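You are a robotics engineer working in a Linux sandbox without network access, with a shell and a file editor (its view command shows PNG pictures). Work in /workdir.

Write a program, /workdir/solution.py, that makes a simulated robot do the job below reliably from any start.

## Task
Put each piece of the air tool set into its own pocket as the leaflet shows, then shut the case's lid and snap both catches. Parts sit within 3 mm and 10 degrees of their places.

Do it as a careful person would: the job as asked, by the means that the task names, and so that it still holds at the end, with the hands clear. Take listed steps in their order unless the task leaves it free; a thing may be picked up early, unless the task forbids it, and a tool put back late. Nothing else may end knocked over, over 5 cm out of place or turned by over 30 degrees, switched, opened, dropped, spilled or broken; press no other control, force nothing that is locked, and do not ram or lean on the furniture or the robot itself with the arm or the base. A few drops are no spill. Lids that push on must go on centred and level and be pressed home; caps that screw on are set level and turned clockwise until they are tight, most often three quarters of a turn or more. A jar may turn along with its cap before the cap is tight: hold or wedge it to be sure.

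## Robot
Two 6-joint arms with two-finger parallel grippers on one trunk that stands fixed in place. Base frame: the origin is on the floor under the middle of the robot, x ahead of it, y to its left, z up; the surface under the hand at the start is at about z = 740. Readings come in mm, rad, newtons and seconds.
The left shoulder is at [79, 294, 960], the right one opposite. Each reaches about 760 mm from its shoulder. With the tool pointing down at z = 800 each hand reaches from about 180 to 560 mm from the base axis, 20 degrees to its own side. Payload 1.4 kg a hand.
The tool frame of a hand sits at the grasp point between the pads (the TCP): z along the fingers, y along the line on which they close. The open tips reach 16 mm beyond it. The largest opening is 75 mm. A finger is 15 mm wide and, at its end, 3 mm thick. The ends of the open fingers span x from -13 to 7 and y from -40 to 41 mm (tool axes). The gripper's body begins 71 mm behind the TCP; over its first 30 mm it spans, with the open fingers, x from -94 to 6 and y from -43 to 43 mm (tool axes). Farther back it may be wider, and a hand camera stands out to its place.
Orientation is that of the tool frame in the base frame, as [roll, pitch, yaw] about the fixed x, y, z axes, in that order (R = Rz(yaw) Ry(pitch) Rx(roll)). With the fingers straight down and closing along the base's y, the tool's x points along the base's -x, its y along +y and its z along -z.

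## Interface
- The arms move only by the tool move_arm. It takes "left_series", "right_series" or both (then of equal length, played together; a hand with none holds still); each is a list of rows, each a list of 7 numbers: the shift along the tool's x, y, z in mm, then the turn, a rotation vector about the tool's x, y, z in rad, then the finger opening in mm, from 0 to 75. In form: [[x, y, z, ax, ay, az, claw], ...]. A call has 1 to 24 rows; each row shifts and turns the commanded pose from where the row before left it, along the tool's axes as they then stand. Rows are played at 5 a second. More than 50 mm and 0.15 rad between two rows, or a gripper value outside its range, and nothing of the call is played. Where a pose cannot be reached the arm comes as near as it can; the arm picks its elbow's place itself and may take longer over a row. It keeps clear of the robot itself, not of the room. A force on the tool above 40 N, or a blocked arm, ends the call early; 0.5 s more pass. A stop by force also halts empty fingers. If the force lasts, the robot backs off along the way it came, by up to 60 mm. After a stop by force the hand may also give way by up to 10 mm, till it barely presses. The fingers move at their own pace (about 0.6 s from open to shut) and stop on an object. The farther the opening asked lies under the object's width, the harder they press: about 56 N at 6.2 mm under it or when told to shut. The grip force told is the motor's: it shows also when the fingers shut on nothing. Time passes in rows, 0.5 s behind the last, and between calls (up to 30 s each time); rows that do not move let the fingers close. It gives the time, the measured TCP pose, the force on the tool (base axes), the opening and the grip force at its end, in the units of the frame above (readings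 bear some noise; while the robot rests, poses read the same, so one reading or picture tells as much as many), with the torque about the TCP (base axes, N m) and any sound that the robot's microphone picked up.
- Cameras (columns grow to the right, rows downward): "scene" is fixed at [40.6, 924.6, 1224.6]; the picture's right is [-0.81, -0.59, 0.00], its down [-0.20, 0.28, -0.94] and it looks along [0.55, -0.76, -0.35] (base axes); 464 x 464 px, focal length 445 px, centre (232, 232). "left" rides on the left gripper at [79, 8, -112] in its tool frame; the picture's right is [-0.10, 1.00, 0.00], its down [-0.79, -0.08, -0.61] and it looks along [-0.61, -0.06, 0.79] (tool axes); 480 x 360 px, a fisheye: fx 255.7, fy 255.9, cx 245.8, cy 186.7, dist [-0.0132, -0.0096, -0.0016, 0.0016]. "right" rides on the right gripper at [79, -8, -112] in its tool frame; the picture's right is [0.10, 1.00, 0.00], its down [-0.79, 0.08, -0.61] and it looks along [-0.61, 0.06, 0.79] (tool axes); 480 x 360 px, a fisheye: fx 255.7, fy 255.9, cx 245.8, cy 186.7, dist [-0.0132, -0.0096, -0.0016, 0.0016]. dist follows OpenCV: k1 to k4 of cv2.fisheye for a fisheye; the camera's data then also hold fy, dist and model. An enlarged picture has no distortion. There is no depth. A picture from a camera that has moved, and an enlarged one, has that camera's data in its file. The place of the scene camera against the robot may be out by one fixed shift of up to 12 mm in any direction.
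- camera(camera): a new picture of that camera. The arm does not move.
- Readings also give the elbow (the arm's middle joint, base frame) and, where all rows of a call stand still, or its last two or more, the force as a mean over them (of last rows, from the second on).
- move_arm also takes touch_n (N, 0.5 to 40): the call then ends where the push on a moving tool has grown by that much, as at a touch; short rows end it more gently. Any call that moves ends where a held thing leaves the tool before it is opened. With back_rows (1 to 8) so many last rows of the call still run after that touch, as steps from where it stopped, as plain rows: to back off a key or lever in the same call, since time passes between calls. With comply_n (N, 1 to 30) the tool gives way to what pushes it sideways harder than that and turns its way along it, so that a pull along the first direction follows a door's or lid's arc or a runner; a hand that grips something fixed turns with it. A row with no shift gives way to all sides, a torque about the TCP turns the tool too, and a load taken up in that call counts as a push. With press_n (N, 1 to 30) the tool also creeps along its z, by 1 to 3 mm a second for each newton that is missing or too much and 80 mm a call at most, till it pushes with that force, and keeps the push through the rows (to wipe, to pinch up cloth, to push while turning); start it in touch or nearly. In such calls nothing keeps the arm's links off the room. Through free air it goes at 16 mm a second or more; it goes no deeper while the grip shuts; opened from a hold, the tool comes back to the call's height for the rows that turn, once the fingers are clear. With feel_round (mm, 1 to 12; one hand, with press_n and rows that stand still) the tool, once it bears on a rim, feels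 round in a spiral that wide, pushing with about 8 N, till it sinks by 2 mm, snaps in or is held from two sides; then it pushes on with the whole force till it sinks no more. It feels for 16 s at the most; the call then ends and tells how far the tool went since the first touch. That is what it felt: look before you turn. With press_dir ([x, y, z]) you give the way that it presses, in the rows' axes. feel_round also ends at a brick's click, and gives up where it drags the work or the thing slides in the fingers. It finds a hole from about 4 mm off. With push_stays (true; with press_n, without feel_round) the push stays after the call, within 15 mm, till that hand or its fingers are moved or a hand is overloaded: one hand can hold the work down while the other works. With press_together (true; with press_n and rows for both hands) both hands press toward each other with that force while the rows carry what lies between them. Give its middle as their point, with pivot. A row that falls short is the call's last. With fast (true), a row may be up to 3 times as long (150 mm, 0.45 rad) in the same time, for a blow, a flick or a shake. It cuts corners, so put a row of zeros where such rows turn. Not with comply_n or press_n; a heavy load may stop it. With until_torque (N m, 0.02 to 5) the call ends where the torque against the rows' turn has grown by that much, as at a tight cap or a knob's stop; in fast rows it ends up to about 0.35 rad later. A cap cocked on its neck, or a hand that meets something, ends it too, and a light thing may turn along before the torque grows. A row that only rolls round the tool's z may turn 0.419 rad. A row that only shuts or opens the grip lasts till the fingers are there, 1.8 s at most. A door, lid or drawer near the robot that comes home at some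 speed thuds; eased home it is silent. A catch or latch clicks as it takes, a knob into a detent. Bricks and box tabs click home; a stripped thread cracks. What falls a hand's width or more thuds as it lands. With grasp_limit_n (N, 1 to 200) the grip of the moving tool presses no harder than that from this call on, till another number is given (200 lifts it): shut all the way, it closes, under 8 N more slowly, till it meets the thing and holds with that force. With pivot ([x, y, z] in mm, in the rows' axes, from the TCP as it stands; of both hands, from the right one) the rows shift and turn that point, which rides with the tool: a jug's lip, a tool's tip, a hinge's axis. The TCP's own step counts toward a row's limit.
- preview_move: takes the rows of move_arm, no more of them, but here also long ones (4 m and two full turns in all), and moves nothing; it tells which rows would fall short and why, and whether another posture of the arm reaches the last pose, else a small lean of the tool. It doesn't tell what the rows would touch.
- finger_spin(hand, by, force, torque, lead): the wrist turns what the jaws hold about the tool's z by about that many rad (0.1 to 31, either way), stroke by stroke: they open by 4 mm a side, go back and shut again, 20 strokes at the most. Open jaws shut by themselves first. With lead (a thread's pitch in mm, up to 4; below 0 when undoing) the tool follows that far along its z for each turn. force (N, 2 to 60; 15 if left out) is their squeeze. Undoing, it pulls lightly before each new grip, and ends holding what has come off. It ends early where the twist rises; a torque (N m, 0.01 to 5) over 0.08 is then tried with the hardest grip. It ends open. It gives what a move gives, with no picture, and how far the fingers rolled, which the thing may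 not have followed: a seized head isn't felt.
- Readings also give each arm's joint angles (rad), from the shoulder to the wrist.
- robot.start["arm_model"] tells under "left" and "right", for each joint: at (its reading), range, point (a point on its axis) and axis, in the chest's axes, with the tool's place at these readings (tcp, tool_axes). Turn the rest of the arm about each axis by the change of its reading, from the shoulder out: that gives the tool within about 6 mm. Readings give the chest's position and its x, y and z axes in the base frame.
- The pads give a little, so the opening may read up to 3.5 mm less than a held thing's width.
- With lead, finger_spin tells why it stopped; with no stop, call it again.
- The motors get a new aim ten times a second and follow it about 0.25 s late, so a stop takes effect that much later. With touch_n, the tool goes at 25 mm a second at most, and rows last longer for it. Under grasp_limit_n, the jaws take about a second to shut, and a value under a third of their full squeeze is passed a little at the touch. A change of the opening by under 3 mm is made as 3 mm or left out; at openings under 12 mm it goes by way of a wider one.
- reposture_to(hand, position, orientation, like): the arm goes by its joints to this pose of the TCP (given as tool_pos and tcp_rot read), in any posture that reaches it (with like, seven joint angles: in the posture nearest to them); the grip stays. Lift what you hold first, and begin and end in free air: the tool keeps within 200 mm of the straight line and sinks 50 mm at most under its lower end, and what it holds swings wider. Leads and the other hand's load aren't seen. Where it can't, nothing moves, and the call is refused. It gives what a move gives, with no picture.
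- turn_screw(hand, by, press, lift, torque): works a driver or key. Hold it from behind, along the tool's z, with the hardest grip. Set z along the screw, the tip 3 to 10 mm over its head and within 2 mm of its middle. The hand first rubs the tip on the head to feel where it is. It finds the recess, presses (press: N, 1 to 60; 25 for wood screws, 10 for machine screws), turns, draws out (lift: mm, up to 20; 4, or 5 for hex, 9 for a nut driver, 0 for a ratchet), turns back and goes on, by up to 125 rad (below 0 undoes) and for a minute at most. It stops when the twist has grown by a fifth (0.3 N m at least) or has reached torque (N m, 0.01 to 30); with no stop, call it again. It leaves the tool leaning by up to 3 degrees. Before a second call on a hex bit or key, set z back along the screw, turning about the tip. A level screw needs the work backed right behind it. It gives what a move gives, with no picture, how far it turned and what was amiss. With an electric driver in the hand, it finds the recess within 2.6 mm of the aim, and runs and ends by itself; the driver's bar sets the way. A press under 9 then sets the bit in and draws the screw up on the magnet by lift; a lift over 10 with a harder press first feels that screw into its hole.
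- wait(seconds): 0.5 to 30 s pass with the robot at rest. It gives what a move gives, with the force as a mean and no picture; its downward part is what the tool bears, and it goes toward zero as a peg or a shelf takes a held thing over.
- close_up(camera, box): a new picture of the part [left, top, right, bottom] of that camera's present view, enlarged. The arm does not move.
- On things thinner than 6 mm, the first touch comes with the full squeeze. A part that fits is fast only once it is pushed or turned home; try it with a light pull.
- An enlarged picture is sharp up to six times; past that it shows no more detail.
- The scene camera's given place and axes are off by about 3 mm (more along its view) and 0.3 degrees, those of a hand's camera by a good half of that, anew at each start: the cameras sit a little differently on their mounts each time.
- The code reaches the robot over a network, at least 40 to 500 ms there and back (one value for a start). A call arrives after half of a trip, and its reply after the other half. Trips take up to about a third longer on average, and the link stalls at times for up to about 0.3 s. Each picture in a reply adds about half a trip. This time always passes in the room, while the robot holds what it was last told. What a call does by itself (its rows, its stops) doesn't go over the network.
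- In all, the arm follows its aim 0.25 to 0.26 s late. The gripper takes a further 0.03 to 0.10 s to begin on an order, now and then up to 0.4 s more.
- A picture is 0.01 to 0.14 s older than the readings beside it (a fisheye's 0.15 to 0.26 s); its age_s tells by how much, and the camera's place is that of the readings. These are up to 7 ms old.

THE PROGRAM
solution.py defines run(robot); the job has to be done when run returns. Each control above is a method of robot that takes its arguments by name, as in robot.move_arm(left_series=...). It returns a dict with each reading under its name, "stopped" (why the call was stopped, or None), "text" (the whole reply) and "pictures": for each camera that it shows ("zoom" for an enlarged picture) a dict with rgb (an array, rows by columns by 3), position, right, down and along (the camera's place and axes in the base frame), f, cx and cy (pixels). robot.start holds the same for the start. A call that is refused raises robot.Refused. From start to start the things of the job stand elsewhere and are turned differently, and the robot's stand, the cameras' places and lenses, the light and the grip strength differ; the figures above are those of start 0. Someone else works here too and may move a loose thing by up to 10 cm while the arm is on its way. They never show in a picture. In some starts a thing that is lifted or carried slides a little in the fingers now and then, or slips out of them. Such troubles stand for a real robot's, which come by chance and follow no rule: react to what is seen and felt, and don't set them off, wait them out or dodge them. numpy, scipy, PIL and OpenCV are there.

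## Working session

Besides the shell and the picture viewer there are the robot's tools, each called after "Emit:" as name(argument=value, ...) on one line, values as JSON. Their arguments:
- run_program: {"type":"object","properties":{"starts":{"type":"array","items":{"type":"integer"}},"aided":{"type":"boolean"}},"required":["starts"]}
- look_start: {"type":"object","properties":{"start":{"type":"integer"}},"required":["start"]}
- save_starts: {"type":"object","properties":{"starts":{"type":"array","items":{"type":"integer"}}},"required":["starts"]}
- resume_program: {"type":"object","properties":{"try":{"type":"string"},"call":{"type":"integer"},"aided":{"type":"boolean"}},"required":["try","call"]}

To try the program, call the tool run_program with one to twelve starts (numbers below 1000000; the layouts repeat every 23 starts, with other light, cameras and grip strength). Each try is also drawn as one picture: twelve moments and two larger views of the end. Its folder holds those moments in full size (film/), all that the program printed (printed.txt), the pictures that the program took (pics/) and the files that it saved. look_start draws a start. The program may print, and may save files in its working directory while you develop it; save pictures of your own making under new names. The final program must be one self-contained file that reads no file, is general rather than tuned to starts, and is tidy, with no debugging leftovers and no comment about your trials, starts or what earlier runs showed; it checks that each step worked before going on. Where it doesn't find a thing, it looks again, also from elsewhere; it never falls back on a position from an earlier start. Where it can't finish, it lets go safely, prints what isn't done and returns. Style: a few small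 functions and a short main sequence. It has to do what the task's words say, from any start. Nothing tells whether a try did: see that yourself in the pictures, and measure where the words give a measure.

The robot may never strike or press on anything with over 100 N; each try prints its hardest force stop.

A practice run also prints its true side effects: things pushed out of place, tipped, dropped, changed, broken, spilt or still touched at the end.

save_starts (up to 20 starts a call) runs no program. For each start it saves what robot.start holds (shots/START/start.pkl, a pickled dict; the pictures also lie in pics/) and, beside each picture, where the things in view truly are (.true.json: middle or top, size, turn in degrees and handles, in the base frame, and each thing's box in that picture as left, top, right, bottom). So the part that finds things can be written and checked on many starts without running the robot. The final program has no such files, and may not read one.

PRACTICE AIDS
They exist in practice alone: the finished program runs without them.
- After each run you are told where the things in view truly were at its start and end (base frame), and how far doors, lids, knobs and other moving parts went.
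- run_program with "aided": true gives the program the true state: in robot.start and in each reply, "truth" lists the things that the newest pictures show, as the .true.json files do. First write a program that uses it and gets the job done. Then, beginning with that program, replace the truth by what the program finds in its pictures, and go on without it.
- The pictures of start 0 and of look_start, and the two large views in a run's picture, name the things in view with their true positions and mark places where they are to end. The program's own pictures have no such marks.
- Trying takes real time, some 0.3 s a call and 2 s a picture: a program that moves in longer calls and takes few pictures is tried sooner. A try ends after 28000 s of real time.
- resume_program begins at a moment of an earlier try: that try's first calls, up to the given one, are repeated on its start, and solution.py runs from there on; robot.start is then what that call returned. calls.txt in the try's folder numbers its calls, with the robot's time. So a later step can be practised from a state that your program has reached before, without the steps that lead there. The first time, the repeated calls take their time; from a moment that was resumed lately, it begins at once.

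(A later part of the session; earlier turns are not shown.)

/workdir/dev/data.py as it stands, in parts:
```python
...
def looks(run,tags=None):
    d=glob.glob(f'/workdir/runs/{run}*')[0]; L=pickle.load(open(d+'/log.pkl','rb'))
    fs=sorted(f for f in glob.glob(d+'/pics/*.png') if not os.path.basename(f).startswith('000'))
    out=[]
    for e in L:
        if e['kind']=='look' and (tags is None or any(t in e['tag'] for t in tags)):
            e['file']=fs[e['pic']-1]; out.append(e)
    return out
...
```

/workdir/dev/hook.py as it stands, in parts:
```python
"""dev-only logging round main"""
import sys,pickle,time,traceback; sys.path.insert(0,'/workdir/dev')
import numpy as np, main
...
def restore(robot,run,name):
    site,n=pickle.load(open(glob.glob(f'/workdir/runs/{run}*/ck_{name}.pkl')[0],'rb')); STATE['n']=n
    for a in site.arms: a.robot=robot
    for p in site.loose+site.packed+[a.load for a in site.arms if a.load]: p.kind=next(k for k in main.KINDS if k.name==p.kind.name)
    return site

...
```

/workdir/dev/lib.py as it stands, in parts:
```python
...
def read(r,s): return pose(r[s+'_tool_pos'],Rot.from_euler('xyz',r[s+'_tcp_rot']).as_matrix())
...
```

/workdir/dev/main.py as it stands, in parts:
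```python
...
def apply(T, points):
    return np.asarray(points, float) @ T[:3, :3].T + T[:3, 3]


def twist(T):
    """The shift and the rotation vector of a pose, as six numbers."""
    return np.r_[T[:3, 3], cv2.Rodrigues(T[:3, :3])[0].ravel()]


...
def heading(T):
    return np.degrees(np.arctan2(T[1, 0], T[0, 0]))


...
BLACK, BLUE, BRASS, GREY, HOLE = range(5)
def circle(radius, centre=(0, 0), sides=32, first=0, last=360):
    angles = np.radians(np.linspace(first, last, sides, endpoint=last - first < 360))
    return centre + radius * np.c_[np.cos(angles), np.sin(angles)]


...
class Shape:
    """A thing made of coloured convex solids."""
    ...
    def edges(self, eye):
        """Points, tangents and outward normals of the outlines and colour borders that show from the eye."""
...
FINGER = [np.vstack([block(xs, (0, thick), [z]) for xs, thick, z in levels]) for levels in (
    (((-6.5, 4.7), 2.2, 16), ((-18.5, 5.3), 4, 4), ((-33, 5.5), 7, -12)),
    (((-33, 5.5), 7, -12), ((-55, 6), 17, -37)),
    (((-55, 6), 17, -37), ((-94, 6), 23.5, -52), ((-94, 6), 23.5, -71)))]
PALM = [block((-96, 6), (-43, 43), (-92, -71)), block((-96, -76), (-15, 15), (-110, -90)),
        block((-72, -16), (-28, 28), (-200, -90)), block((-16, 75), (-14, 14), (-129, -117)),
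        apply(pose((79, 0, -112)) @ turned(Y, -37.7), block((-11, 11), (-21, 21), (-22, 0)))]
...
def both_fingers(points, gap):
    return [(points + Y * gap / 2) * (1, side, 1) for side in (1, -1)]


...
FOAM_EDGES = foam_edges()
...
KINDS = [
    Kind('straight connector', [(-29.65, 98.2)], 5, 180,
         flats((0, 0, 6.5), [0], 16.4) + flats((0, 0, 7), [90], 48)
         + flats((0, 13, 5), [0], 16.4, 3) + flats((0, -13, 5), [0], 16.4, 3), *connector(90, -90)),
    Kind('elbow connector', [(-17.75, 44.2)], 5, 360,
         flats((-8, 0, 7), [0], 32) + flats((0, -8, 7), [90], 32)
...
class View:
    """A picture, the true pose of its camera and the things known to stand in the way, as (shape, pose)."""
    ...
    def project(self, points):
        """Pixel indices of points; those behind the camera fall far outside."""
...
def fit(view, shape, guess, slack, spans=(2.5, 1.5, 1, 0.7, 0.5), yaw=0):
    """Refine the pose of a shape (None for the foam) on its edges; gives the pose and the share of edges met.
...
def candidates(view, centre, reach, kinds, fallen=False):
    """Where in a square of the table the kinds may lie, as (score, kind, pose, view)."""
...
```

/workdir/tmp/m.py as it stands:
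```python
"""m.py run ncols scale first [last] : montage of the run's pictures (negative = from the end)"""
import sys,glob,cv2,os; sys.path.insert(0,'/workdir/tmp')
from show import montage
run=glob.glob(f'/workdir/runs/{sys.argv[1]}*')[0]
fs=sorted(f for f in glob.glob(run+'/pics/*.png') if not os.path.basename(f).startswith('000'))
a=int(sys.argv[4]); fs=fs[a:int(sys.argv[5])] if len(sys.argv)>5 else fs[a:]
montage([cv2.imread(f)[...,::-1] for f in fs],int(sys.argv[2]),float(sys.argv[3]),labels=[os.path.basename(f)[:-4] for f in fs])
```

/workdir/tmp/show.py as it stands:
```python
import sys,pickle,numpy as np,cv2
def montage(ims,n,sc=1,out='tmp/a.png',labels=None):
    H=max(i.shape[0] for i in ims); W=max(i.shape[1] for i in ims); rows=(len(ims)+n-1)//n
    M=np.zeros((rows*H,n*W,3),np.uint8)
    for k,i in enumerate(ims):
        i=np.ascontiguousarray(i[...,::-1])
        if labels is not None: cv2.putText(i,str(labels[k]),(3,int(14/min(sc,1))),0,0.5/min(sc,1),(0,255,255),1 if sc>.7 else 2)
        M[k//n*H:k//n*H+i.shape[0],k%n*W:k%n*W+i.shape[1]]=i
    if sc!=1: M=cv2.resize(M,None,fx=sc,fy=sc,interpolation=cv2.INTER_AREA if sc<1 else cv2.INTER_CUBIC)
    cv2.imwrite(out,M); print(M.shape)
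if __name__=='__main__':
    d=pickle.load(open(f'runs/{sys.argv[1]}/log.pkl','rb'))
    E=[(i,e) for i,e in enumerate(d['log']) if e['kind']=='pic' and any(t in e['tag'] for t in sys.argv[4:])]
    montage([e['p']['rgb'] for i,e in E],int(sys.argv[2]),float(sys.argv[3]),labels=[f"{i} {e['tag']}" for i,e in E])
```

```bash
cd /workdir; cut -c1-210 runs/018_start0/notes.txt | grep -v checkpoint
```

```text
[70]   again pic 1 straight connector (array([ 2.6, -3.4,  0.7]), -1)
[70] PICK straight connector left [303.3  82.  748.2] z0 -0.02 yaw -56 pitch 0 w 16.40 t 137.30
[75]   load pic 2 met 0.92 n 1 gap 15.90 grip [-1.9  0.  -1.3 -0.   0.3 -0.6]
[75]  INSERT yaw -89 pitch 0 q [0.67, 0.9, 1.33, 0.91, 1.57, -0.89] z -4.16
[77]   load pic 3 met 0.92 n 1 gap 15.90 grip [-1.9  0.  -1.3 -0.   0.3 -0.6]
[77]     case met 0.89 miss [ 2.1 -0.7 24.1 -0.1 -0.2  0.1] z 19.97 znom 19.21 mid [-27.6  97.5  28.2] TRUE [-25.  97.  29.] yaw 180 tilt 1 case [452.0
[80]     case met 0.88 miss [ 0.8  0.2  0.5 -0.2 -0.3 -0.1] z -3.64 znom -4.40 mid [-28.9  98.5   4.6] TRUE [-26.  99.   5.] yaw 180 tilt 1 case [452.0
[84]   SEAT pic 5 0.81 0.98 [ 0.8  6.4  9.4  7.8 -1.2 -0.1] mid [-29.7  98.2   3.3] TRUE [-26.  98.   3.] yaw 180 tilt 0 case [451.0, -50.0] -90.0
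[87]   again pic 6 elbow connector (array([ 1.2, -4.7,  1.8]), 0)
[87] PICK elbow connector left [465.8 348.3 748.1] z0 -0.16 yaw 122 pitch 0 w 32 t 168.50
[92]   load pic 7 met 0.95 n 1 gap 31.20 grip [-1.9 -0.   3.6 -0.  -0.2 -0.1]
[92]  INSERT yaw -89 pitch 0 q [0.75, 1.07, 0.99, 1.08, 1.58, -0.8] z -5.00
[95]   load pic 8 met 0.91 n 1 gap 31.20 grip [-1.9 -0.   3.6 -0.  -0.2 -0.1]
[95]     case met 0.83 miss [-0.1  1.2 23.2  0.2 -0.2  0.1] z 18.16 znom 21.90 mid [-25.8  37.4  26.4] TRUE [-22.  37.  27.] yaw 0 tilt 1 case [451.0, 
[98]     case met 0.79 miss [ 0.6 -1.2  4.4 -0.3 -0.5  0.2] z -0.63 znom 3.10 mid [-25.1  35.1   7.6] TRUE [-21.  35.   8.] yaw 0 tilt 2 case [451.0, 
[100]   load pic 10 met 0.91 n 1 gap 31.20 grip [-1.6 -0.   3.1 -0.  -0.2 -0.1]
[100]     case met 0.81 miss [ 0.6 -0.8 20.6 -0.2 -0.3  0.2] z 15.62 znom 18.91 mid [-25.1  35.4  23.9] TRUE [-21.  35.  24.] yaw 0 tilt 1 case [451.0, 
[103]     case met 0.79 miss [-2.2  1.6  5.4  0.3  0.2  0. ] z 0.44 znom 3.74 mid [-27.8  37.8   8.7] TRUE [-24.  37.   9.] yaw 0 tilt 1 case [451.0, 
[105]   load pic 12 met 0.92 n 1 gap 31.20 grip [-1.8 -0.   3.4 -0.  -0.2 -0.1]
[105]     case met 0.77 miss [-3.2  2.7 18.1  0.4  0.4  0.1] z 13.14 znom 16.75 mid [-28.8  38.9  21.4] TRUE [-25.  39.  22.] yaw 0 tilt 1 case [451.0, 
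[108]     case met 0.72 miss [ 1.5  0.4  0.3 -0.  -0.3  0.1] z -4.73 znom -1.13 mid [-24.3  36.7   3.5] TRUE [-20.  37.   4.] yaw 0 tilt 1 case [451.0, 
[112]   SEAT pic 14 0.79 0.96 [ 1.1  2.3  2.6  1.1 -0.   0.7] mid [-25.7  36.3   3.3] TRUE [-20.  37.   3.] yaw 0 tilt 0 case [451.0, -50.0] -90.0
[114]   again pic 15 tee connector (array([ 0.7, -2.3,  1.8]), 0)
[114] PICK tee connector left [295.1 185.2 748.1] z0 -0.19 yaw -67 pitch -15 w 32 t 214.00
[119]   load pic 16 met 0.94 n 1 gap 31.50 grip [-3.5 -0.2 -2.3 -0.4 -0.1 -1.6]
[119]  INSERT yaw -90 pitch -15 q [0.62, 1.03, 1.06, 0.89, 1.35, -0.94] z -2.79
[121]   load pic 17 met 0.91 n 1 gap 31.50 grip [-3.5 -0.2 -2.3 -0.4 -0.1 -1.6]
[121]     case met 0.92 miss [ 1.   0.6 23.2  0.  -0.5  0.2] z 20.40 znom 19.64 mid [19.  41.8 28.6] TRUE [23. 41. 29.] yaw 0 tilt 1 case [451.0, -50
[124]     case met 0.90 miss [-0.  -0.1  1.1 -0.1 -0.4 -0.2] z -1.69 znom -2.45 mid [18.  41.2  6.5] TRUE [22. 41.  7.] yaw 0 tilt 1 case [451.0, -50
[128]   SEAT pic 19 0.90 0.93 [ 0.5  1.1  1.1  1.6 -0.8  0.1] mid [18.1 41.2  3.3] TRUE [22. 41.  3.] yaw 0 tilt 0 case [451.0, -50.0] -90.0
[131]   again pic 21 tire chuck None
[131] TROUBLE a part does not lie as it was thought to
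[131] TROUBLE no way to get at the tire chuck
[131] TROUBLE no way to get at the tire chuck
[131] TROUBLE no way to get at the tire chuck
[131] TROUBLE no way to get at the tire chuck
[131] TROUBLE no way to get at the tire chuck
[131] TROUBLE no way to get at the tire chuck
[131] TROUBLE no way to get at the tire chuck
[134]   again pic 23 blow gun (array([ 4.4,  0.1, -0.4]), 0)
[134] PICK blow gun left [556.9 234.9 750.9] z0 -0.14 yaw -49 pitch -15 w 21.70 t 243.00
[139]   load pic 24 met 0.87 n 1 gap 22.10 grip [-1.6 -0.3  4.4  0.3  0.   0.3]
[139]  INSERT yaw -13 pitch -15 q [0.53, 0.86, 1.36, 0.68, 1.66, 0.29] z -5.00
[141]   load pic 25 met 0.78 n 1 gap 22.10 grip [-1.6 -0.3  4.4  0.3  0.   0.3]
[141]     case met 0.99 miss [-1.  -1.  21.  -0.2  0.2 -0.2] z 16.04 znom 20.72 mid [29.7 62.4 27.1] TRUE [34. 62. 27.] yaw 0 tilt 1 case [451.0, -50
[144]     case met 0.97 miss [-2.   0.6 -4.3  0.3  0.5  0.1] z -9.30 znom -4.60 mid [28.7 63.8  1.9] TRUE [33. 64.  2.] yaw 0 tilt 0 case [451.0, -50
[148]   SEAT pic 27 0.82 0.95 [-1.8  2.6 -0.3  2.4 -4.3  1.2] mid [30.6 63.2  6. ] TRUE [33. 64.  2.] yaw 0 tilt 0 case [451.0, -50.0] -90.0
[151]   again pic 28 steel nipple (array([ 2. ,  3.8, -0. ]), 0)
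[151] PICK steel nipple right [ 528.5 -215.3  760.4] z0 -0.13 yaw -33 pitch 0 w 16.40 t 276.30
[156]   load pic 29 met 0.88 n 1 gap 15.60 grip [-2.4 -0.   0.3  0.1  0.   1.2]
[156]  INSERT yaw 3 pitch 0 q [0.51, 0.93, 1.27, 0.94, 1.56, 0.46] z -10.00
[158]   load pic 30 met 0.93 n 1 gap 15.60 grip [-2.4 -0.   0.3  0.1  0.   1.2]
[158]     case met 0.97 miss [-0.5  3.6 30.4  0.2 -0.2 -0. ] z 20.42 znom 23.55 mid [-27.9 -31.6  40.9] TRUE [-25. -32.  41.] yaw -59 tilt 0 case [451.0
[161]     case met 0.95 miss [-0.8 -1.8  9.8 -0.1 -0.3 -0.1] z -0.23 znom 2.90 mid [-23.5 -34.5  20.3] TRUE [-20. -35.  20.] yaw -59 tilt 0 case [451.0
[163]   load pic 32 met 0.95 n 1 gap 15.60 grip [-2.3 -0.1  0.1  0.1  0.   1.2]
[163]     case met 0.96 miss [-1.4 -1.9 22.8 -0.   0.1 -0.1] z 12.82 znom 15.79 mid [-23.7 -34.9  33.3] TRUE [-21. -35.  33.] yaw -59 tilt 0 case [451.0
[166]     case met 0.95 miss [-0.1  0.7 -0.  -0.1 -0.3  0.1] z -10.00 znom -7.04 mid [-25.4 -32.6  10.5] TRUE [-22. -33.  10.] yaw -59 tilt 0 case [451.0
[170]   SEAT pic 34 0.69 0.95 [ 0.1  0.3 -1.1  0.2  0.3  1. ] mid [-24.6 -32.8  10.5] TRUE [-22. -33.  10.] yaw -59 tilt 0 case [451.0, -50.0] -90.0
[172]   again pic 35 steel nipple (array([-2.6,  0.9,  0.2]), 3)
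[172] PICK steel nipple right [ 353.8 -465.9  760.5] z0 0.01 yaw -17 pitch 0 w 16.40 t 314.50
[177]   load pic 36 met 0.79 n 1 gap 15.60 grip [-3.7 -0.  -1.8  0.2 -0.6  0.6]
[177]  INSERT yaw 62 pitch -1 q [0.64, 0.81, 1.49, 0.85, 1.57, -0.44] z -8.02
[179]   load pic 37 met 0.96 n 1 gap 15.60 grip [-3.7 -0.  -1.8  0.2 -0.6  0.6]
[179]     case met 0.93 miss [ 0.6  1.7 22.9  0.1 -0.3 -0.1] z 14.91 znom 15.77 mid [-64.2 -33.2  35.4] TRUE [-61. -34.  36.] yaw 0 tilt 0 case [451.0, 
[182]     case met 0.96 miss [ 0.   0.3 -1.8  0.   0.   0.1] z -9.87 znom -9.00 mid [-62.8 -32.9  10.7] TRUE [-59. -34.  11.] yaw 0 tilt 1 case [451.0, 
[186]   SEAT pic 39 0.82 0.99 [ 0.1  0.3 -0.1 -0.4 -0.8 -1. ] mid [-62.5 -32.8  10.5] TRUE [-59. -34.  10.] yaw 0 tilt 0 case [451.0, -50.0] -90.0
[188]   again pic 40 steel nipple (array([0.2, 2.5, 0.6]), 3)
[188] PICK steel nipple right [ 474.6 -278.3  760.5] z0 -0.07 yaw -13 pitch 0 w 16.40 t 344.30
[193]   load pic 41 met 0.81 n 1 gap 15.60 grip [-2.6  0.   1.   0.2 -0.3  1.1]
[193]  INSERT yaw 62 pitch -1 q [0.67, 0.94, 1.25, 0.96, 1.57, -0.42] z -10.00
[195]   load pic 42 met 0.86 n 1 gap 15.60 grip [-2.6  0.   1.   0.2 -0.3  1.1]
[195]     case met 0.97 miss [ 0.   0.1 28.1  0.3 -0.   0. ] z 18.11 znom 21.05 mid [-43.6  -1.8  38.6] TRUE [-41.  -2.  39.] yaw 181 tilt 1 case [451.0
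[198]     case met 0.94 miss [ 0.   0.5 -0.3  0.   0.1  0.1] z -10.30 znom -7.36 mid [-44.1  -2.   10.2] TRUE [-41.  -3.  11.] yaw 181 tilt 1 case [451.0
[202]   SEAT pic 44 0.88 0.99 [-0.2  0.8  0.4 -0.3 -0.7  0.7] mid [-43.6  -1.8  10.5] TRUE [-41.  -3.  10.] yaw 181 tilt 0 case [451.0, -50.0] -90.0
[204]   again pic 45 tape roll (array([-38.7, -56.6,  -0.3]), 0)
[206]   again pic 46 tape roll (array([-0.1, -0.4, -0. ]), 0)
[206] PICK tape roll right [ 293.4 -315.3  749.1] z0 0.06 yaw 0 pitch 0 w 48 t 376.80
[211]   load pic 47 met 0.95 n 1 gap 46.00 grip [-2.3 -0.2 -3.6  0.2  0.6 -0. ]
[211]  INSERT yaw 101 pitch -1 q [0.42, 0.96, 1.21, 0.97, 1.55, -1.35] z -4.08
[213]   load pic 48 met 0.99 n 1 gap 46.00 grip [-2.3 -0.2 -3.6  0.2  0.6 -0. ]
[213]     case met 0.82 miss [-1.  -1.9 22.1 -0.4 -0.5 -0.4] z 18.04 znom 17.64 mid [  47.8 -102.6   27.1] TRUE [  52. -103.   27.] yaw 239 tilt 2 case [45
[216]     case met 0.71 miss [-3.   0.5  4.  -0.1  0.2 -0.6] z -0.09 znom -0.49 mid [  45.8 -104.8    8.9] TRUE [  50. -105.    9.] yaw 239 tilt 1 case [45
[218]   load pic 50 met 0.99 n 1 gap 46.00 grip [-2.3 -0.2 -3.7  0.2  0.6 -0. ]
[218]     case met 0.76 miss [-3.1  1.  16.4  0.5  0.3 -0.5] z 12.34 znom 11.88 mid [  45.4 -105.    21.4] TRUE [  49. -105.   22.] yaw 239 tilt 1 case [45
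[221]     case met 0.72 miss [ 0.1  1.4  3.9  0.2  0.  -0. ] z -0.23 znom -0.70 mid [  44.4 -102.     8.8] TRUE [  48. -102.    9.] yaw 239 tilt 1 case [45
[223]   load pic 52 met 0.99 n 1 gap 46.00 grip [-2.2 -0.2 -3.9  0.2  0.6 -0. ]
[223]     case met 0.81 miss [-0.3  1.8 17.6  0.6  0.1  0.1] z 13.55 znom 12.93 mid [  44.2 -102.3   22.6] TRUE [  48. -102.   23.] yaw 239 tilt 1 case [45
[226]     case met 0.74 miss [ 1.1 -0.4 -1.8 -0.   0.2  0.3] z -5.89 znom -6.52 mid [  46.  -100.7    3.1] TRUE [  50. -101.    3.] yaw 239 tilt 1 case [45
[230]   SEAT pic 54 0.99 0.92 [ 1.8 -0.2 -2.2 -0.   0.4  2.5] mid [  45.8 -101.8    4. ] TRUE [  50. -101.    3.] yaw 239 tilt 0 case [451.0, -50.0] -90.0
[233]   again pic 55 dial gauge (array([ 1.5,  0. , -0.2]), -3)
[233] PICK dial gauge right [ 401.4 -399.7  751.9] z0 -0.22 yaw -14 pitch -15 w 50 t 422.10
[238]   load pic 56 met 0.91 n 1 gap 48.10 grip [-2.9 -0.  -1.6  0.2  0.5  0. ]
[238]  INSERT yaw 1 pitch -16 q [0.48, 0.9, 1.31, 0.67, 1.68, 0.44] z -7.33
[240]   load pic 57 met 0.95 n 1 gap 48.10 grip [-2.9 -0.  -1.6  0.2  0.5  0. ]
[240]     case met 0.88 miss [-2.8  1.6 23.6 -0.1  0.4 -0. ] z 16.31 znom 17.06 mid [ 32.6 -36.2  28.4] TRUE [ 36. -36.  28.] yaw 0 tilt 1 case [451.0, 
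[243]     case met 0.89 miss [-2.4 -4.4  6.9 -0.4  0.5 -0.3] z -0.38 znom 0.37 mid [ 32.9 -42.   11.7] TRUE [ 37. -42.  12.] yaw -1 tilt 1 case [451.0,
[245]   load pic 59 met 0.96 n 1 gap 48.10 grip [-2.7 -0.  -1.9  0.2  0.5  0. ]
[245]     case met 0.92 miss [-5.4 -5.5 16.6 -0.8  1.5 -0.3] z 9.31 znom 9.79 mid [ 30.1 -43.1  21.6] TRUE [ 34. -43.  21.] yaw 0 tilt 2 case [451.0, 
[248]     case met 0.87 miss [-1.3  0.9 -1.6 -0.1  0.6  0.2] z -8.96 znom -8.48 mid [ 34.  -36.9   3.2] TRUE [ 38. -37.   3.] yaw 0 tilt 0 case [451.0, 
[252]   SEAT pic 61 0.77 0.89 [-0.2 -0.2 -1.2 -2.1 -1.5 -1.5] mid [ 35.2 -37.8   4. ] TRUE [ 38. -37.   2.] yaw 0 tilt 0 case [451.0, -50.0] -90.0
[254]   again pic 62 hex reducer (array([-2.9,  2.6,  1.1]), 1)
[254] PICK hex reducer right [ 498.  -330.3  754.9] z0 -0.16 yaw -20 pitch -28 w 20.60 t 457.90
[259]   load pic 63 met 0.97 n 1 gap 19.80 grip [-5.2 -0.2  2.5 -0.5  0.4 -1.4]
[259]  INSERT yaw 0 pitch -28 q [0.52, 0.55, 2.01, 0.15, 1.8, 0.47] z -5.66
[261]   load pic 64 met 0.93 n 1 gap 19.80 grip [-5.2 -0.2  2.5 -0.5  0.4 -1.4]
[261]     case met 0.89 miss [ 0.6  1.7 20.8  0.3 -0.   0.4] z 15.15 znom 17.42 mid [-12.8 -70.5  30.2] TRUE [-10. -71.  30.] yaw -1 tilt 0 case [451.0,
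[264]     case met 0.81 miss [ 1.  -1.  -1.2  0.  -0.4 -0.2] z -6.88 znom -4.64 mid [-10.3 -71.5   8.1] TRUE [ -7. -72.   8.] yaw -1 tilt 1 case [451.0,
[268]   SEAT pic 66 0.99 0.85 [ 0.4 -0.3  1.   0.5  0.6 -0.3] mid [-11.7 -71.9   7. ] TRUE [ -7. -72.   8.] yaw -1 tilt 0 case [451.0, -50.0] -90.0
[270]   again pic 67 hex reducer (array([-2.9,  4.2,  1.3]), 0)
[270] PICK hex reducer right [ 390.2 -557.4  754.9] z0 -0.09 yaw -56 pitch 0 w 20.60 t 486.10
[275]   load pic 68 met 1.00 n 1 gap 20.00 grip [-3.7 -0.  -4.7  0.2 -0.6  0. ]
[275]  INSERT yaw 1 pitch -1 q [0.46, 0.76, 1.6, 0.79, 1.55, 0.43] z -1.06
[277]   load pic 69 met 0.94 n 1 gap 20.00 grip [-3.7 -0.  -4.7  0.2 -0.6  0. ]
[277]     case met 0.86 miss [ 1.2  1.8 18.6  0.3 -0.1 -0.1] z 17.49 znom 17.85 mid [-59.4 -70.   32.5] TRUE [-56. -70.  32.] yaw 120 tilt 0 case [451.0
[280]     case met 0.75 miss [-0.7  0.3 -1.7  0.2  0.2 -0.3] z -2.76 znom -2.40 mid [-59.  -72.3  12.3] TRUE [-55. -73.  12.] yaw 120 tilt 0 case [451.0
[284]   SEAT pic 71 0.98 0.87 [-1.5  1.2  2.3  1.3  0.1 -0.5] mid [-58.5 -71.8   7. ] TRUE [-55. -73.   8.] yaw 120 tilt 0 case [451.0, -50.0] -90.0
[286]   again pic 72 quick coupler (array([-1.2,  2.2, -0.7]), 0)
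[286] PICK quick coupler right [ 438.8 -468.5  762. ] z0 -0.07 yaw -20 pitch 0 w 25.40 t 515.10
[291]   load pic 73 met 0.86 n 1 gap 23.90 grip [-2.3 -0.1 -1.5  0.2 -0.1 -0. ]
[291]  INSERT yaw 1 pitch -1 q [0.33, 0.84, 1.41, 0.89, 1.56, 0.31] z -12.00
[293]   load pic 74 met 0.91 n 1 gap 23.90 grip [-2.3 -0.1 -1.5  0.2 -0.1 -0. ]
[293]     case met 0.87 miss [ 1.3  3.  28.8  0.7  0.2  0. ] z 16.84 znom 18.43 mid [ -11.3 -108.9   38.9] TRUE [  -8. -109.   39.] yaw -29 tilt 0 case [45
[296]     case met 0.78 miss [-0.4  0.4 11.3  0.3  0.2 -0.2] z -0.68 znom 0.91 mid [ -12.1 -111.8   21.3] TRUE [  -9. -112.   21.] yaw -30 tilt 3 case [45
[298]   load pic 76 met 0.96 n 1 gap 23.90 grip [-2.  -0.1 -2.   0.2 -0.1 -0. ]
[298]     case met 0.84 miss [-1.9 -0.5 23.   0.4  0.8 -0.3] z 11.00 znom 12.12 mid [ -13. -113.   33.] TRUE [ -10. -113.   33.] yaw -30 tilt 3 case [45
[301]     case met 0.87 miss [-2.2 -0.4 12.  -0.1  0.3 -0.1] z -0.04 znom 1.07 mid [ -13.5 -113.    22. ] TRUE [ -11. -113.   22.] yaw -29 tilt 3 case [45
[303]   load pic 78 met 0.94 n 1 gap 23.90 grip [-2.  -0.1 -2.1  0.2 -0.1 -0. ]
[303]     case met 0.83 miss [-3.4 -0.  21.7 -0.   0.9  0.1] z 9.73 znom 10.81 mid [ -14.6 -113.    31.7] TRUE [ -12. -113.   31.] yaw -29 tilt 3 case [45
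[306]     case met 0.86 miss [ 0.8  0.4 -3.4  0.  -0.1  0.2] z -15.45 znom -14.37 mid [ -11.1 -111.2    6.6] TRUE [  -8. -111.    6.] yaw -29 tilt 2 case [45
[310]   SEAT pic 80 0.72 0.81 [-0.4  0.5 -4.6 -0.4  0.8  0.5] mid [ -11.7 -111.9   10. ] TRUE [  -9. -111.    6.] yaw -29 tilt 0 case [451.0, -50.0] -90.0
[312]   again pic 81 quick coupler (array([ 0.5,  1. , -0.1]), 0)
[312] PICK quick coupler right [ 419.4 -228.7  761.9] z0 -0.12 yaw 10 pitch 0 w 25.40 t 559.10
[317]   load pic 82 met 0.94 n 1 gap 24.20 grip [-4.1 -0.2 -3.8 -0.2 -0.4 -0. ]
[317]  INSERT yaw 11 pitch 0 q [0.39, 0.7, 1.68, 0.77, 1.57, 0.19] z -12.00
[319]   load pic 83 met 0.88 n 1 gap 24.20 grip [-4.1 -0.2 -3.8 -0.2 -0.4 -0. ]
[319]     case met 0.82 miss [-2.5 -1.7 26.2 -0.   0.8 -0.3] z 14.24 znom 15.36 mid [ -60.7 -113.6   36.3] TRUE [ -57. -114.   35.] yaw 170 tilt 1 case [45
[322]     case met 0.70 miss [-0.3 -0.1 -3.3  0.  -0.  -0.1] z -15.27 znom -14.17 mid [ -58.8 -112.     6.8] TRUE [ -55. -112.    6.] yaw 170 tilt 0 case [45
[326]   SEAT pic 85 0.82 0.83 [-0.8 -0.3 -2.7 -0.4  0.6 -0.4] mid [ -58.5 -111.9   10. ] TRUE [ -55. -112.    6.] yaw 170 tilt 0 case [451.0, -50.0] -90.0
[326] real 230.01 cpu 39.84 calls 326 pics 85
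```

View /workdir/runs/018_start0/film.png

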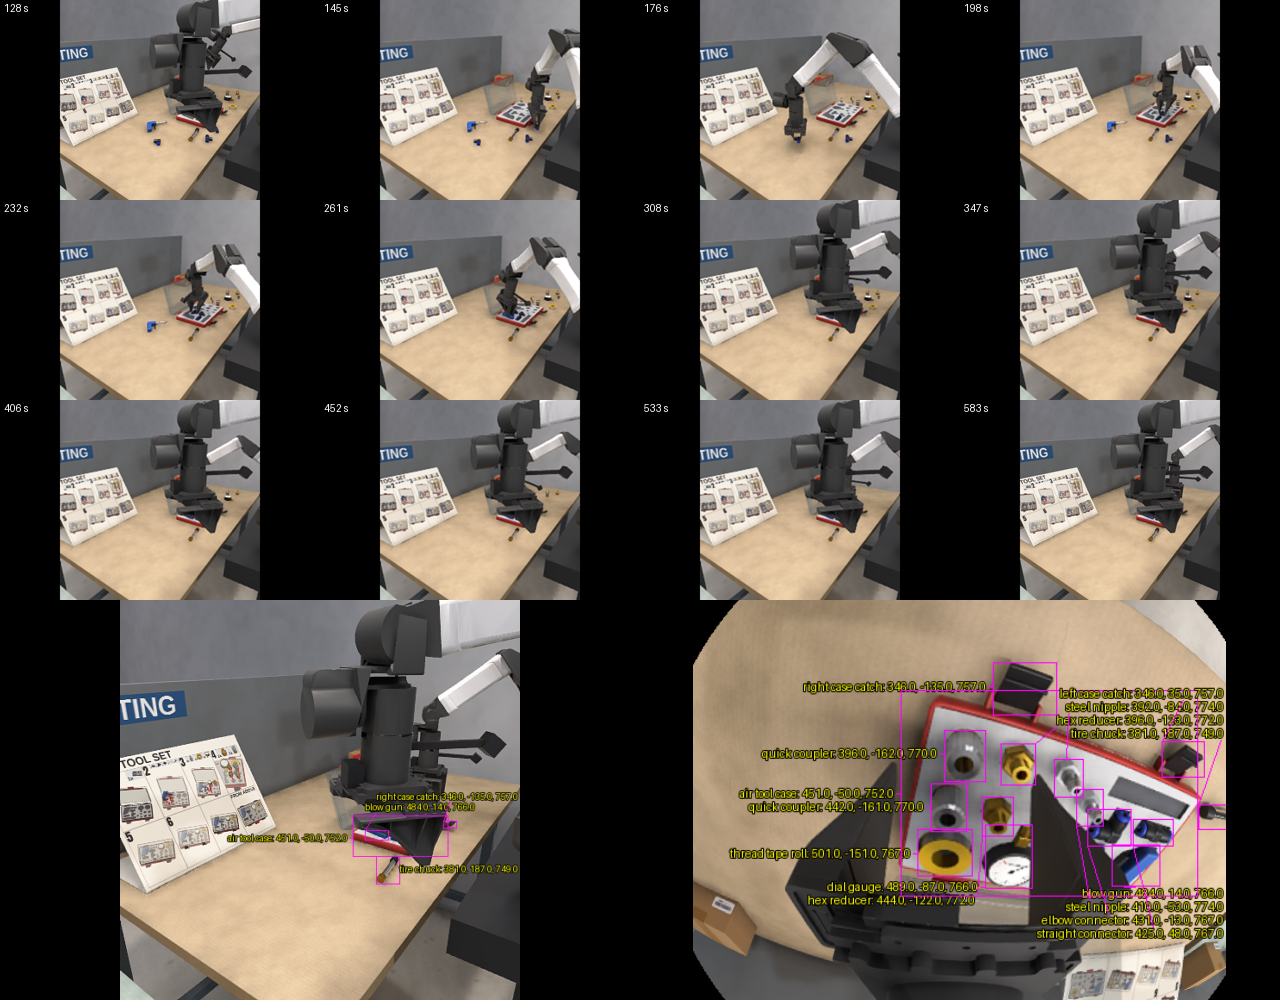

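```bash
cd /workdir; ls runs/018_start0/pics | head -30 | tr '\n' ' '; python3 tmp/m.py 018 2 1.2 19 21
```

```text
085_zoom.json 085_zoom.png 089_zoom.json 089_zoom.png 095_zoom.json 095_zoom.png 097_zoom.json 097_zoom.png 101_zoom.json 101_zoom.png 105_zoom.json 105_zoom.png 109_zoom.json 109_zoom.png 115_zoom.json 115_zoom.png 119_zoom.json 119_zoom.png 122_zoom.json 122_zoom.png 124_zoom.json 124_zoom.png 128_zoom.json 128_zoom.png 130_zoom.json 130_zoom.png 133_zoom.json 133_zoom.png 138_zoom.json 138_zoom.png (576, 1152, 3)
```

View /workdir/tmp/a.png

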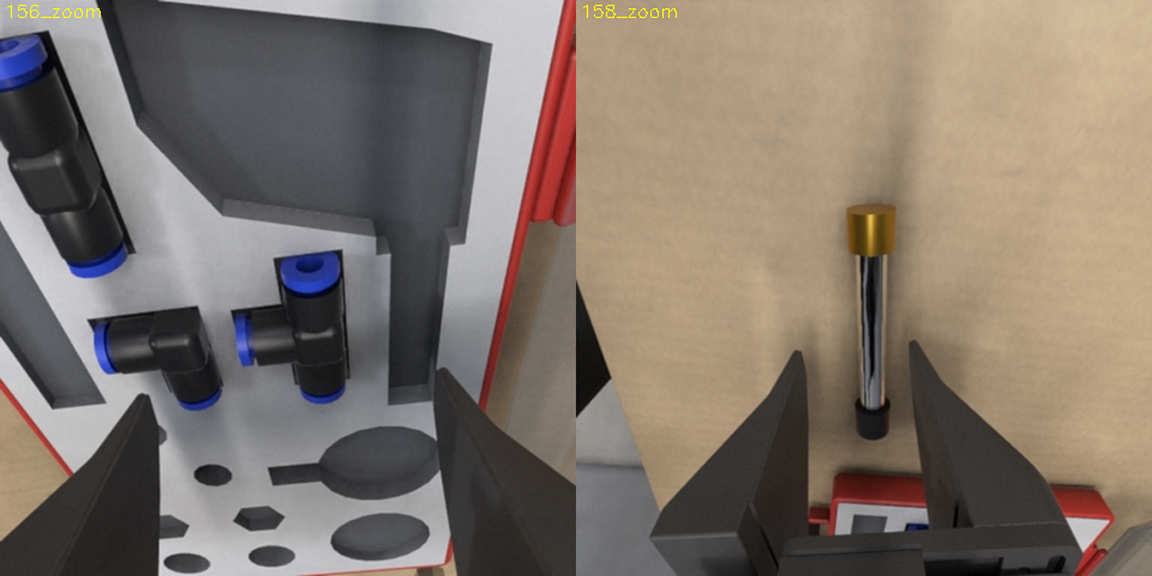

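```bash
cd /workdir; cat dev/lib.py | head -60; cat tmp/show.py
```

```text
import numpy as np, pickle, cv2
from scipy.spatial.transform import Rotation as Rot
DOWN=np.diag([-1.,1,-1])
def pose(p,R=np.eye(3)):
    T=np.eye(4); T[:3,:3]=R; T[:3,3]=p; return T
def rv(v): return Rot.from_rotvec(v).as_matrix()
def hand(p,yaw=0,pitch=0,roll=0):
    return pose(p,rv([0,0,np.radians(yaw)])@DOWN@rv([0,np.radians(pitch),0])@rv([np.radians(roll),0,0]))
def read(r,s): return pose(r[s+'_tool_pos'],Rot.from_euler('xyz',r[s+'_tcp_rot']).as_matrix())
def diff(A,B):
    return np.r_[B[:3,3]-A[:3,3],np.degrees(Rot.from_matrix(B[:3,:3]@A[:3,:3].T).as_rotvec())]
def campose(p): return pose(p['position'],Rot.from_matrix(np.c_[p['right'],p['down'],p['along']]).as_matrix())
def project(p,X,T=None):
    T=campose(p) if T is None else T
    c=(np.asarray(X,float)-T[:3,3])@T[:3,:3]
    if 'dist' in p:
        r=np.hypot(c[...,0],c[...,1])+1e-9; th=np.arctan2(r,c[...,2]); k=p['dist']
        d=th*(1+k[0]*th**2+k[1]*th**4+k[2]*th**6+k[3]*th**8)
        return np.stack([p['cx']+p['f']*d*c[...,0]/r,p['cy']+p['fy']*d*c[...,1]/r],-1)
    return np.stack([p['cx']+p['f']*c[...,0]/c[...,2],p['cy']+p['f']*c[...,1]/c[...,2]],-1)
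def ray(p,uv,T=None):
    T=campose(p) if T is None else T
    uv=np.asarray(uv,float)
    x=(uv[...,0]-p['cx'])/p['f']; y=(uv[...,1]-p['cy'])/p.get('fy',p['f'])
    if 'dist' in p:
        d=np.hypot(x,y)+1e-9; th=d.copy(); k=p['dist']
        for _ in range(8): th=d/(1+k[0]*th**2+k[1]*th**4+k[2]*th**6+k[3]*th**8)
        c=np.stack([np.sin(th)*x/d,np.sin(th)*y/d,np.cos(th)],-1)
    else:
        c=np.stack([x,y,np.ones_like(x)],-1); c/=np.linalg.norm(c,axis=-1,keepdims=True)
    return c@T[:3,:3].T
def onplane(p,uv,z,T=None):
    T=campose(p) if T is None else T
    d=ray(p,uv,T); return T[:3,3]+d*((z-T[2,3])/d[...,2])[...,None]
class Bot:
    def __init__(s,robot):
        s.r=robot; s.last=robot.start; s.log=[]
        s.cmd={h:read(robot.start,h) for h in('left','right')}; s.gap={'left':75,'right':75}
        s.fish=dict(robot.start['pictures'])
    def goto(s,h,T,gap=None,step=30,turn=.12,still=0,**kw):
        if gap is not None: s.gap[h]=gap
        A=s.cmd[h]; w=Rot.from_matrix(A[:3,:3].T@T[:3,:3]).as_rotvec(); d=T[:3,3]-A[:3,3]
        n=int(max(1,np.ceil(np.linalg.norm(d)/step),np.ceil(np.linalg.norm(w)/turn)))
        rows=[[*((A[:3,:3]@rv(w*i/n)).T@d/n),*(w/n),s.gap[h]] for i in range(n)]+[[0]*6+[s.gap[h]]]*still
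        for i in range(0,len(rows),24):
            s.last=s.r.move_arm(**{h+'_series':[[float(v) for v in r] for r in rows[i:i+24]]},**kw)
            if s.last['stopped']: print('STOP',s.last['stopped']); break
        s.cmd[h]=T.copy()
        s.log.append(dict(kind='move',h=h,cmd=T.copy(),r=s.last))
        return s.last
    def shot(s,cam,X=None,tag='',box=None,pad=0):
        if X is not None:
            p=s.fish[cam]
            T=None if cam=='scene' else read(s.last,cam)@np.linalg.inv(read(s.r.start,cam))@campose(p)
            uv=project(p,X,T); H,W=p['rgb'].shape[:2]
            box=[max(0,uv[:,0].min()-pad),max(0,uv[:,1].min()-pad),min(W,uv[:,0].max()+pad),min(H,uv[:,1].max()+pad)]
        if box is None: r=s.r.camera(camera=cam); p=r['pictures'][cam]
        else: r=s.r.close_up(camera=cam,box=[int(b) for b in box]); p=r['pictures']['zoom']
        s.log.append(dict(kind='pic',h=cam,tag=tag,p=p,r=s.last,box=box,truth=r.get('truth'),cmd=s.cmd.get(cam)))
        return p
import sys,pickle,numpy as np,cv2
def montage(ims,n,sc=1,out='tmp/a.png',labels=None):
    H=max(i.shape[0] for i in ims); W=max(i.shape[1] for i in ims); rows=(len(ims)+n-1)//n
    M=np.zeros((rows*H,n*W,3),np.uint8)
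    for k,i in enumerate(ims):
        i=np.ascontiguousarray(i[...,::-1])
        if labels is not None: cv2.putText(i,str(labels[k]),(3,int(14/min(sc,1))),0,0.5/min(sc,1),(0,255,255),1 if sc>.7 else 2)
        M[k//n*H:k//n*H+i.shape[0],k%n*W:k%n*W+i.shape[1]]=i
    if sc!=1: M=cv2.resize(M,None,fx=sc,fy=sc,interpolation=cv2.INTER_AREA if sc<1 else cv2.INTER_CUBIC)
    cv2.imwrite(out,M); print(M.shape)
if __name__=='__main__':
    d=pickle.load(open(f'runs/{sys.argv[1]}/log.pkl','rb'))
    E=[(i,e) for i,e in enumerate(d['log']) if e['kind']=='pic' and any(t in e['tag'] for t in sys.argv[4:])]
    montage([e['p']['rgb'] for i,e in E],int(sys.argv[2]),float(sys.argv[3]),labels=[f"{i} {e['tag']}" for i,e in E])
```

```bash
cd /workdir; cat > dev/rep.py <<'E'
"""replay helpers: L=Log('018'); v=L.view(pic)"""
import sys,glob,pickle,os; sys.path[:0]=['/workdir/dev','/workdir/tmp']
from main import *; import main
from show import montage
np.set_printoptions(precision=1,suppress=True,linewidth=200)
def kind_of(name): return next(k for k in KINDS if name in k.name or k.name in name)
def tw(T): t=twist(T); return np.r_[t[:3],np.degrees(t[3:])]
class Log:
    def __init__(s,run):
        s.dir=glob.glob(f'/workdir/runs/{run}*')[0]; s.log=pickle.load(open(s.dir+'/log.pkl','rb'))
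        s.files=sorted((f for f in glob.glob(s.dir+'/pics/*.png') if not os.path.basename(f).startswith('000')),key=lambda f:int(os.path.basename(f).split('_')[0]))
        s.looks={e['pic']:e for e in s.log if e['kind']=='look'}
    def view(s,pic,load=False):
        e=s.looks[pic]; p=dict(e['picture']); p['rgb']=np.ascontiguousarray(cv2.imread(s.files[pic-1])[...,::-1])
        solids=PALM[:1]+[f for solid in FINGER for f in both_fingers(solid,e['gap'])]
        sc=[(Shape(*((BLACK,x) for x in solids)),e['tool'])]
        if load and e['load']: sc.append((kind_of(e['load'][0]).shape,e['tool']@e['load'][1]))
        return View(p,e['camera'],sc)
    def fits(s,pic): return [e for e in s.log if e['kind']=='fit' and e['pic']==pic]
def draw(v,items,scale=2):
    im=cv2.resize(v.picture['rgb'],None,fx=scale,fy=scale,interpolation=cv2.INTER_CUBIC)
    for shape,T,*c in items:
        pts=FOAM_EDGES[0] if shape is None else shape if isinstance(shape,np.ndarray) else shape.edges(apply(inv(T),v.eye))[0]
        for u in (v.project(apply(T,pts))+.5)*scale: 
            if abs(u).max()<5000: cv2.circle(im,tuple(int(x) for x in u),1,c[0] if c else (0,255,0),-1)
    return im
E
cat > tmp/c1.py <<'E'
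from rep import *
L=Log('018'); k=KINDS[3]; ims=[]
for pic in (20,21):
    v=L.view(pic); print([(e['name'],round(e['met'],2)) for e in L.fits(pic)])
    c=np.array([378,187,749.])
    f=candidates(v,c,100,[k]); it=[]
    for s,kk,T,_ in f:
        T2,m=fit(v,k.shape,T,(4,4,.2,.3,.3,10)); print(s,apply(T,k.shape.middle),heading(T),m,apply(T2,k.shape.middle),heading(T2)); it+=[(k.shape,T,(255,0,0)),(k.shape,T2)]
    ims.append(draw(v,it))
montage(ims,2,.7)
E
PYTHONPATH=dev python3 tmp/c1.py
```

```text
Traceback (most recent call last):
  File "/workdir/tmp/c1.py", line 1, in <module>
    from rep import *
  File "/workdir/dev/rep.py", line 3, in <module>
    from main import *; import main
    ^^^^^^^^^^^^^^^^^^
  File "/workdir/dev/main.py", line 8, in <module>
    import cv2
ModuleNotFoundError: No module named 'cv2'
```

View /workdir/tmp/a.png

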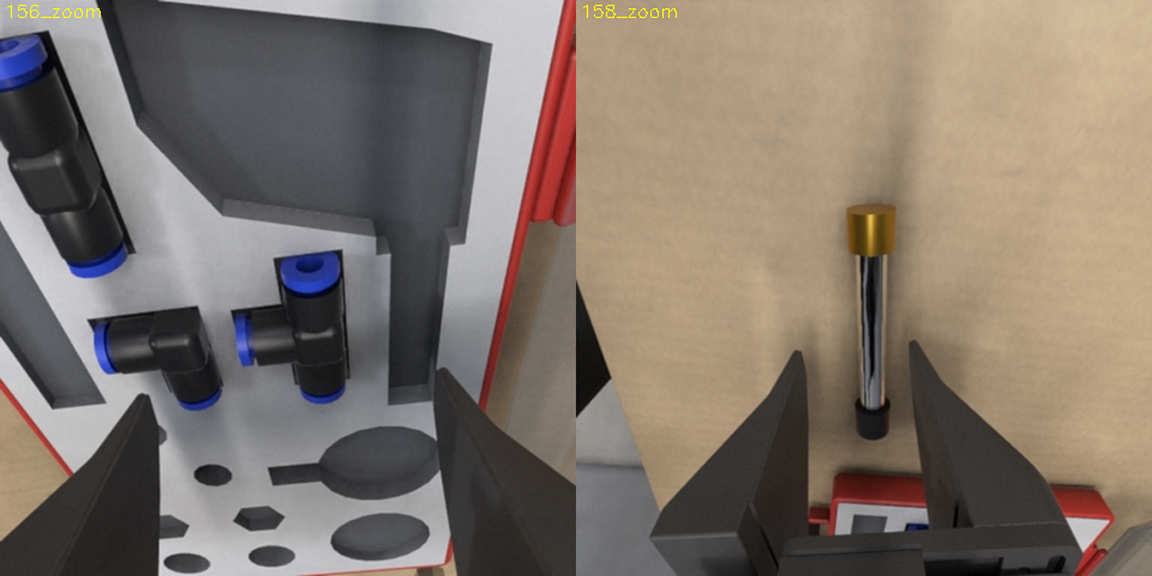

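```bash
cd /workdir; echo $PYTHONPATH; printf '#!/bin/sh\nPYTHONPATH=$PYTHONPATH:/workdir/dev exec python3 "$@"\n' > py; chmod +x py; ./py tmp/c1.py
```

```text
[('tire chuck', np.float32(0.36))]
0.27645904 [457.2 222.  749. ] 13.463320411416136 0.2334034 [457.2 222.4 749. ] 12.566684107965369
[('tire chuck', np.float32(0.5)), ('hex reducer', np.float32(0.47))]
0.5688789 [366.1 183.9 749. ] 13.463320411416136 0.40553266 [367.  183.5 749. ] 13.28904202008627
(672, 1344, 3)
```

View /workdir/tmp/a.png

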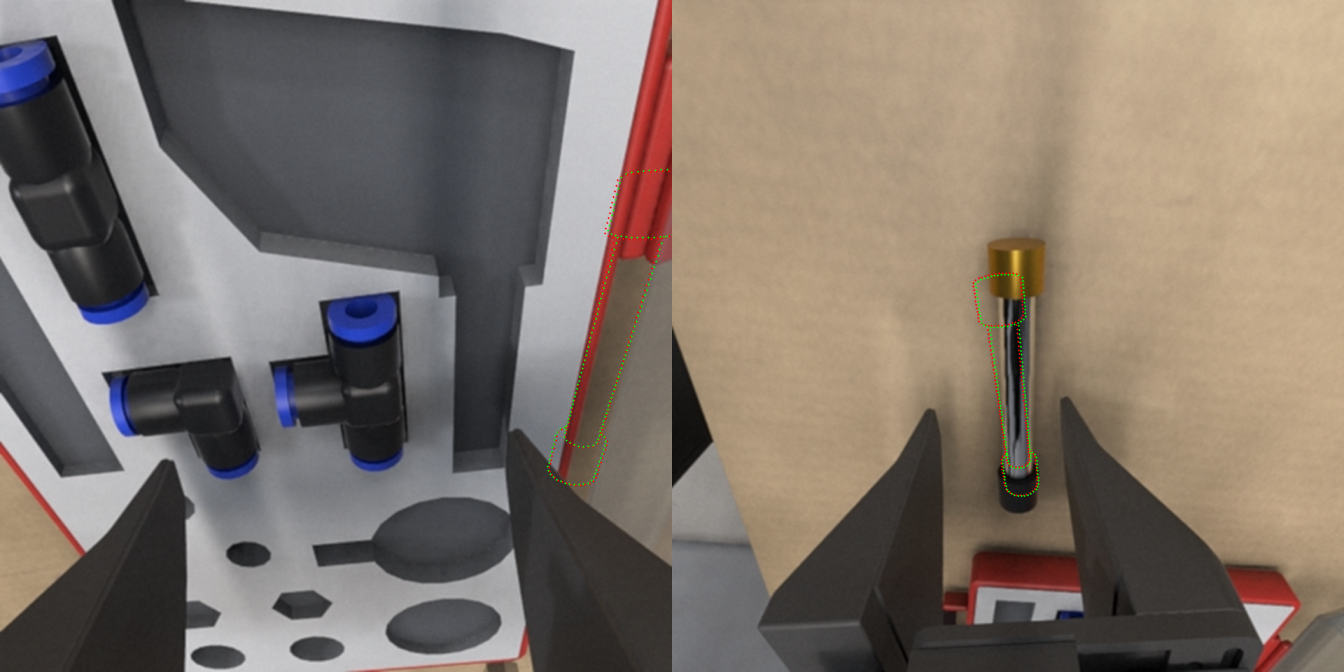

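```bash
cd /workdir; python3 - <<'E'
s=open('dev/rep.py').read()
s=s.replace("        s.looks={","        n=int(open(s.dir+'/notes.txt').read().split()[-1]); s.files=s.files[len(s.files)-n:]\n        s.looks={")
open('dev/rep.py','w').write(s)
E
./py tmp/c1.py
```

```text
[('tire chuck', np.float32(0.36))]
0.43804458 [363.  197.8 749. ] 13.463320411416136 0.36569294 [363.9 194.2 749. ] 14.15473221862583
[('tire chuck', np.float32(0.5)), ('hex reducer', np.float32(0.47))]
0.4301625 [363.  197.8 749. ] 13.463320411416136 0.40893814 [363.7 194.2 749. ] 14.150249674757951
(672, 1344, 3)
```

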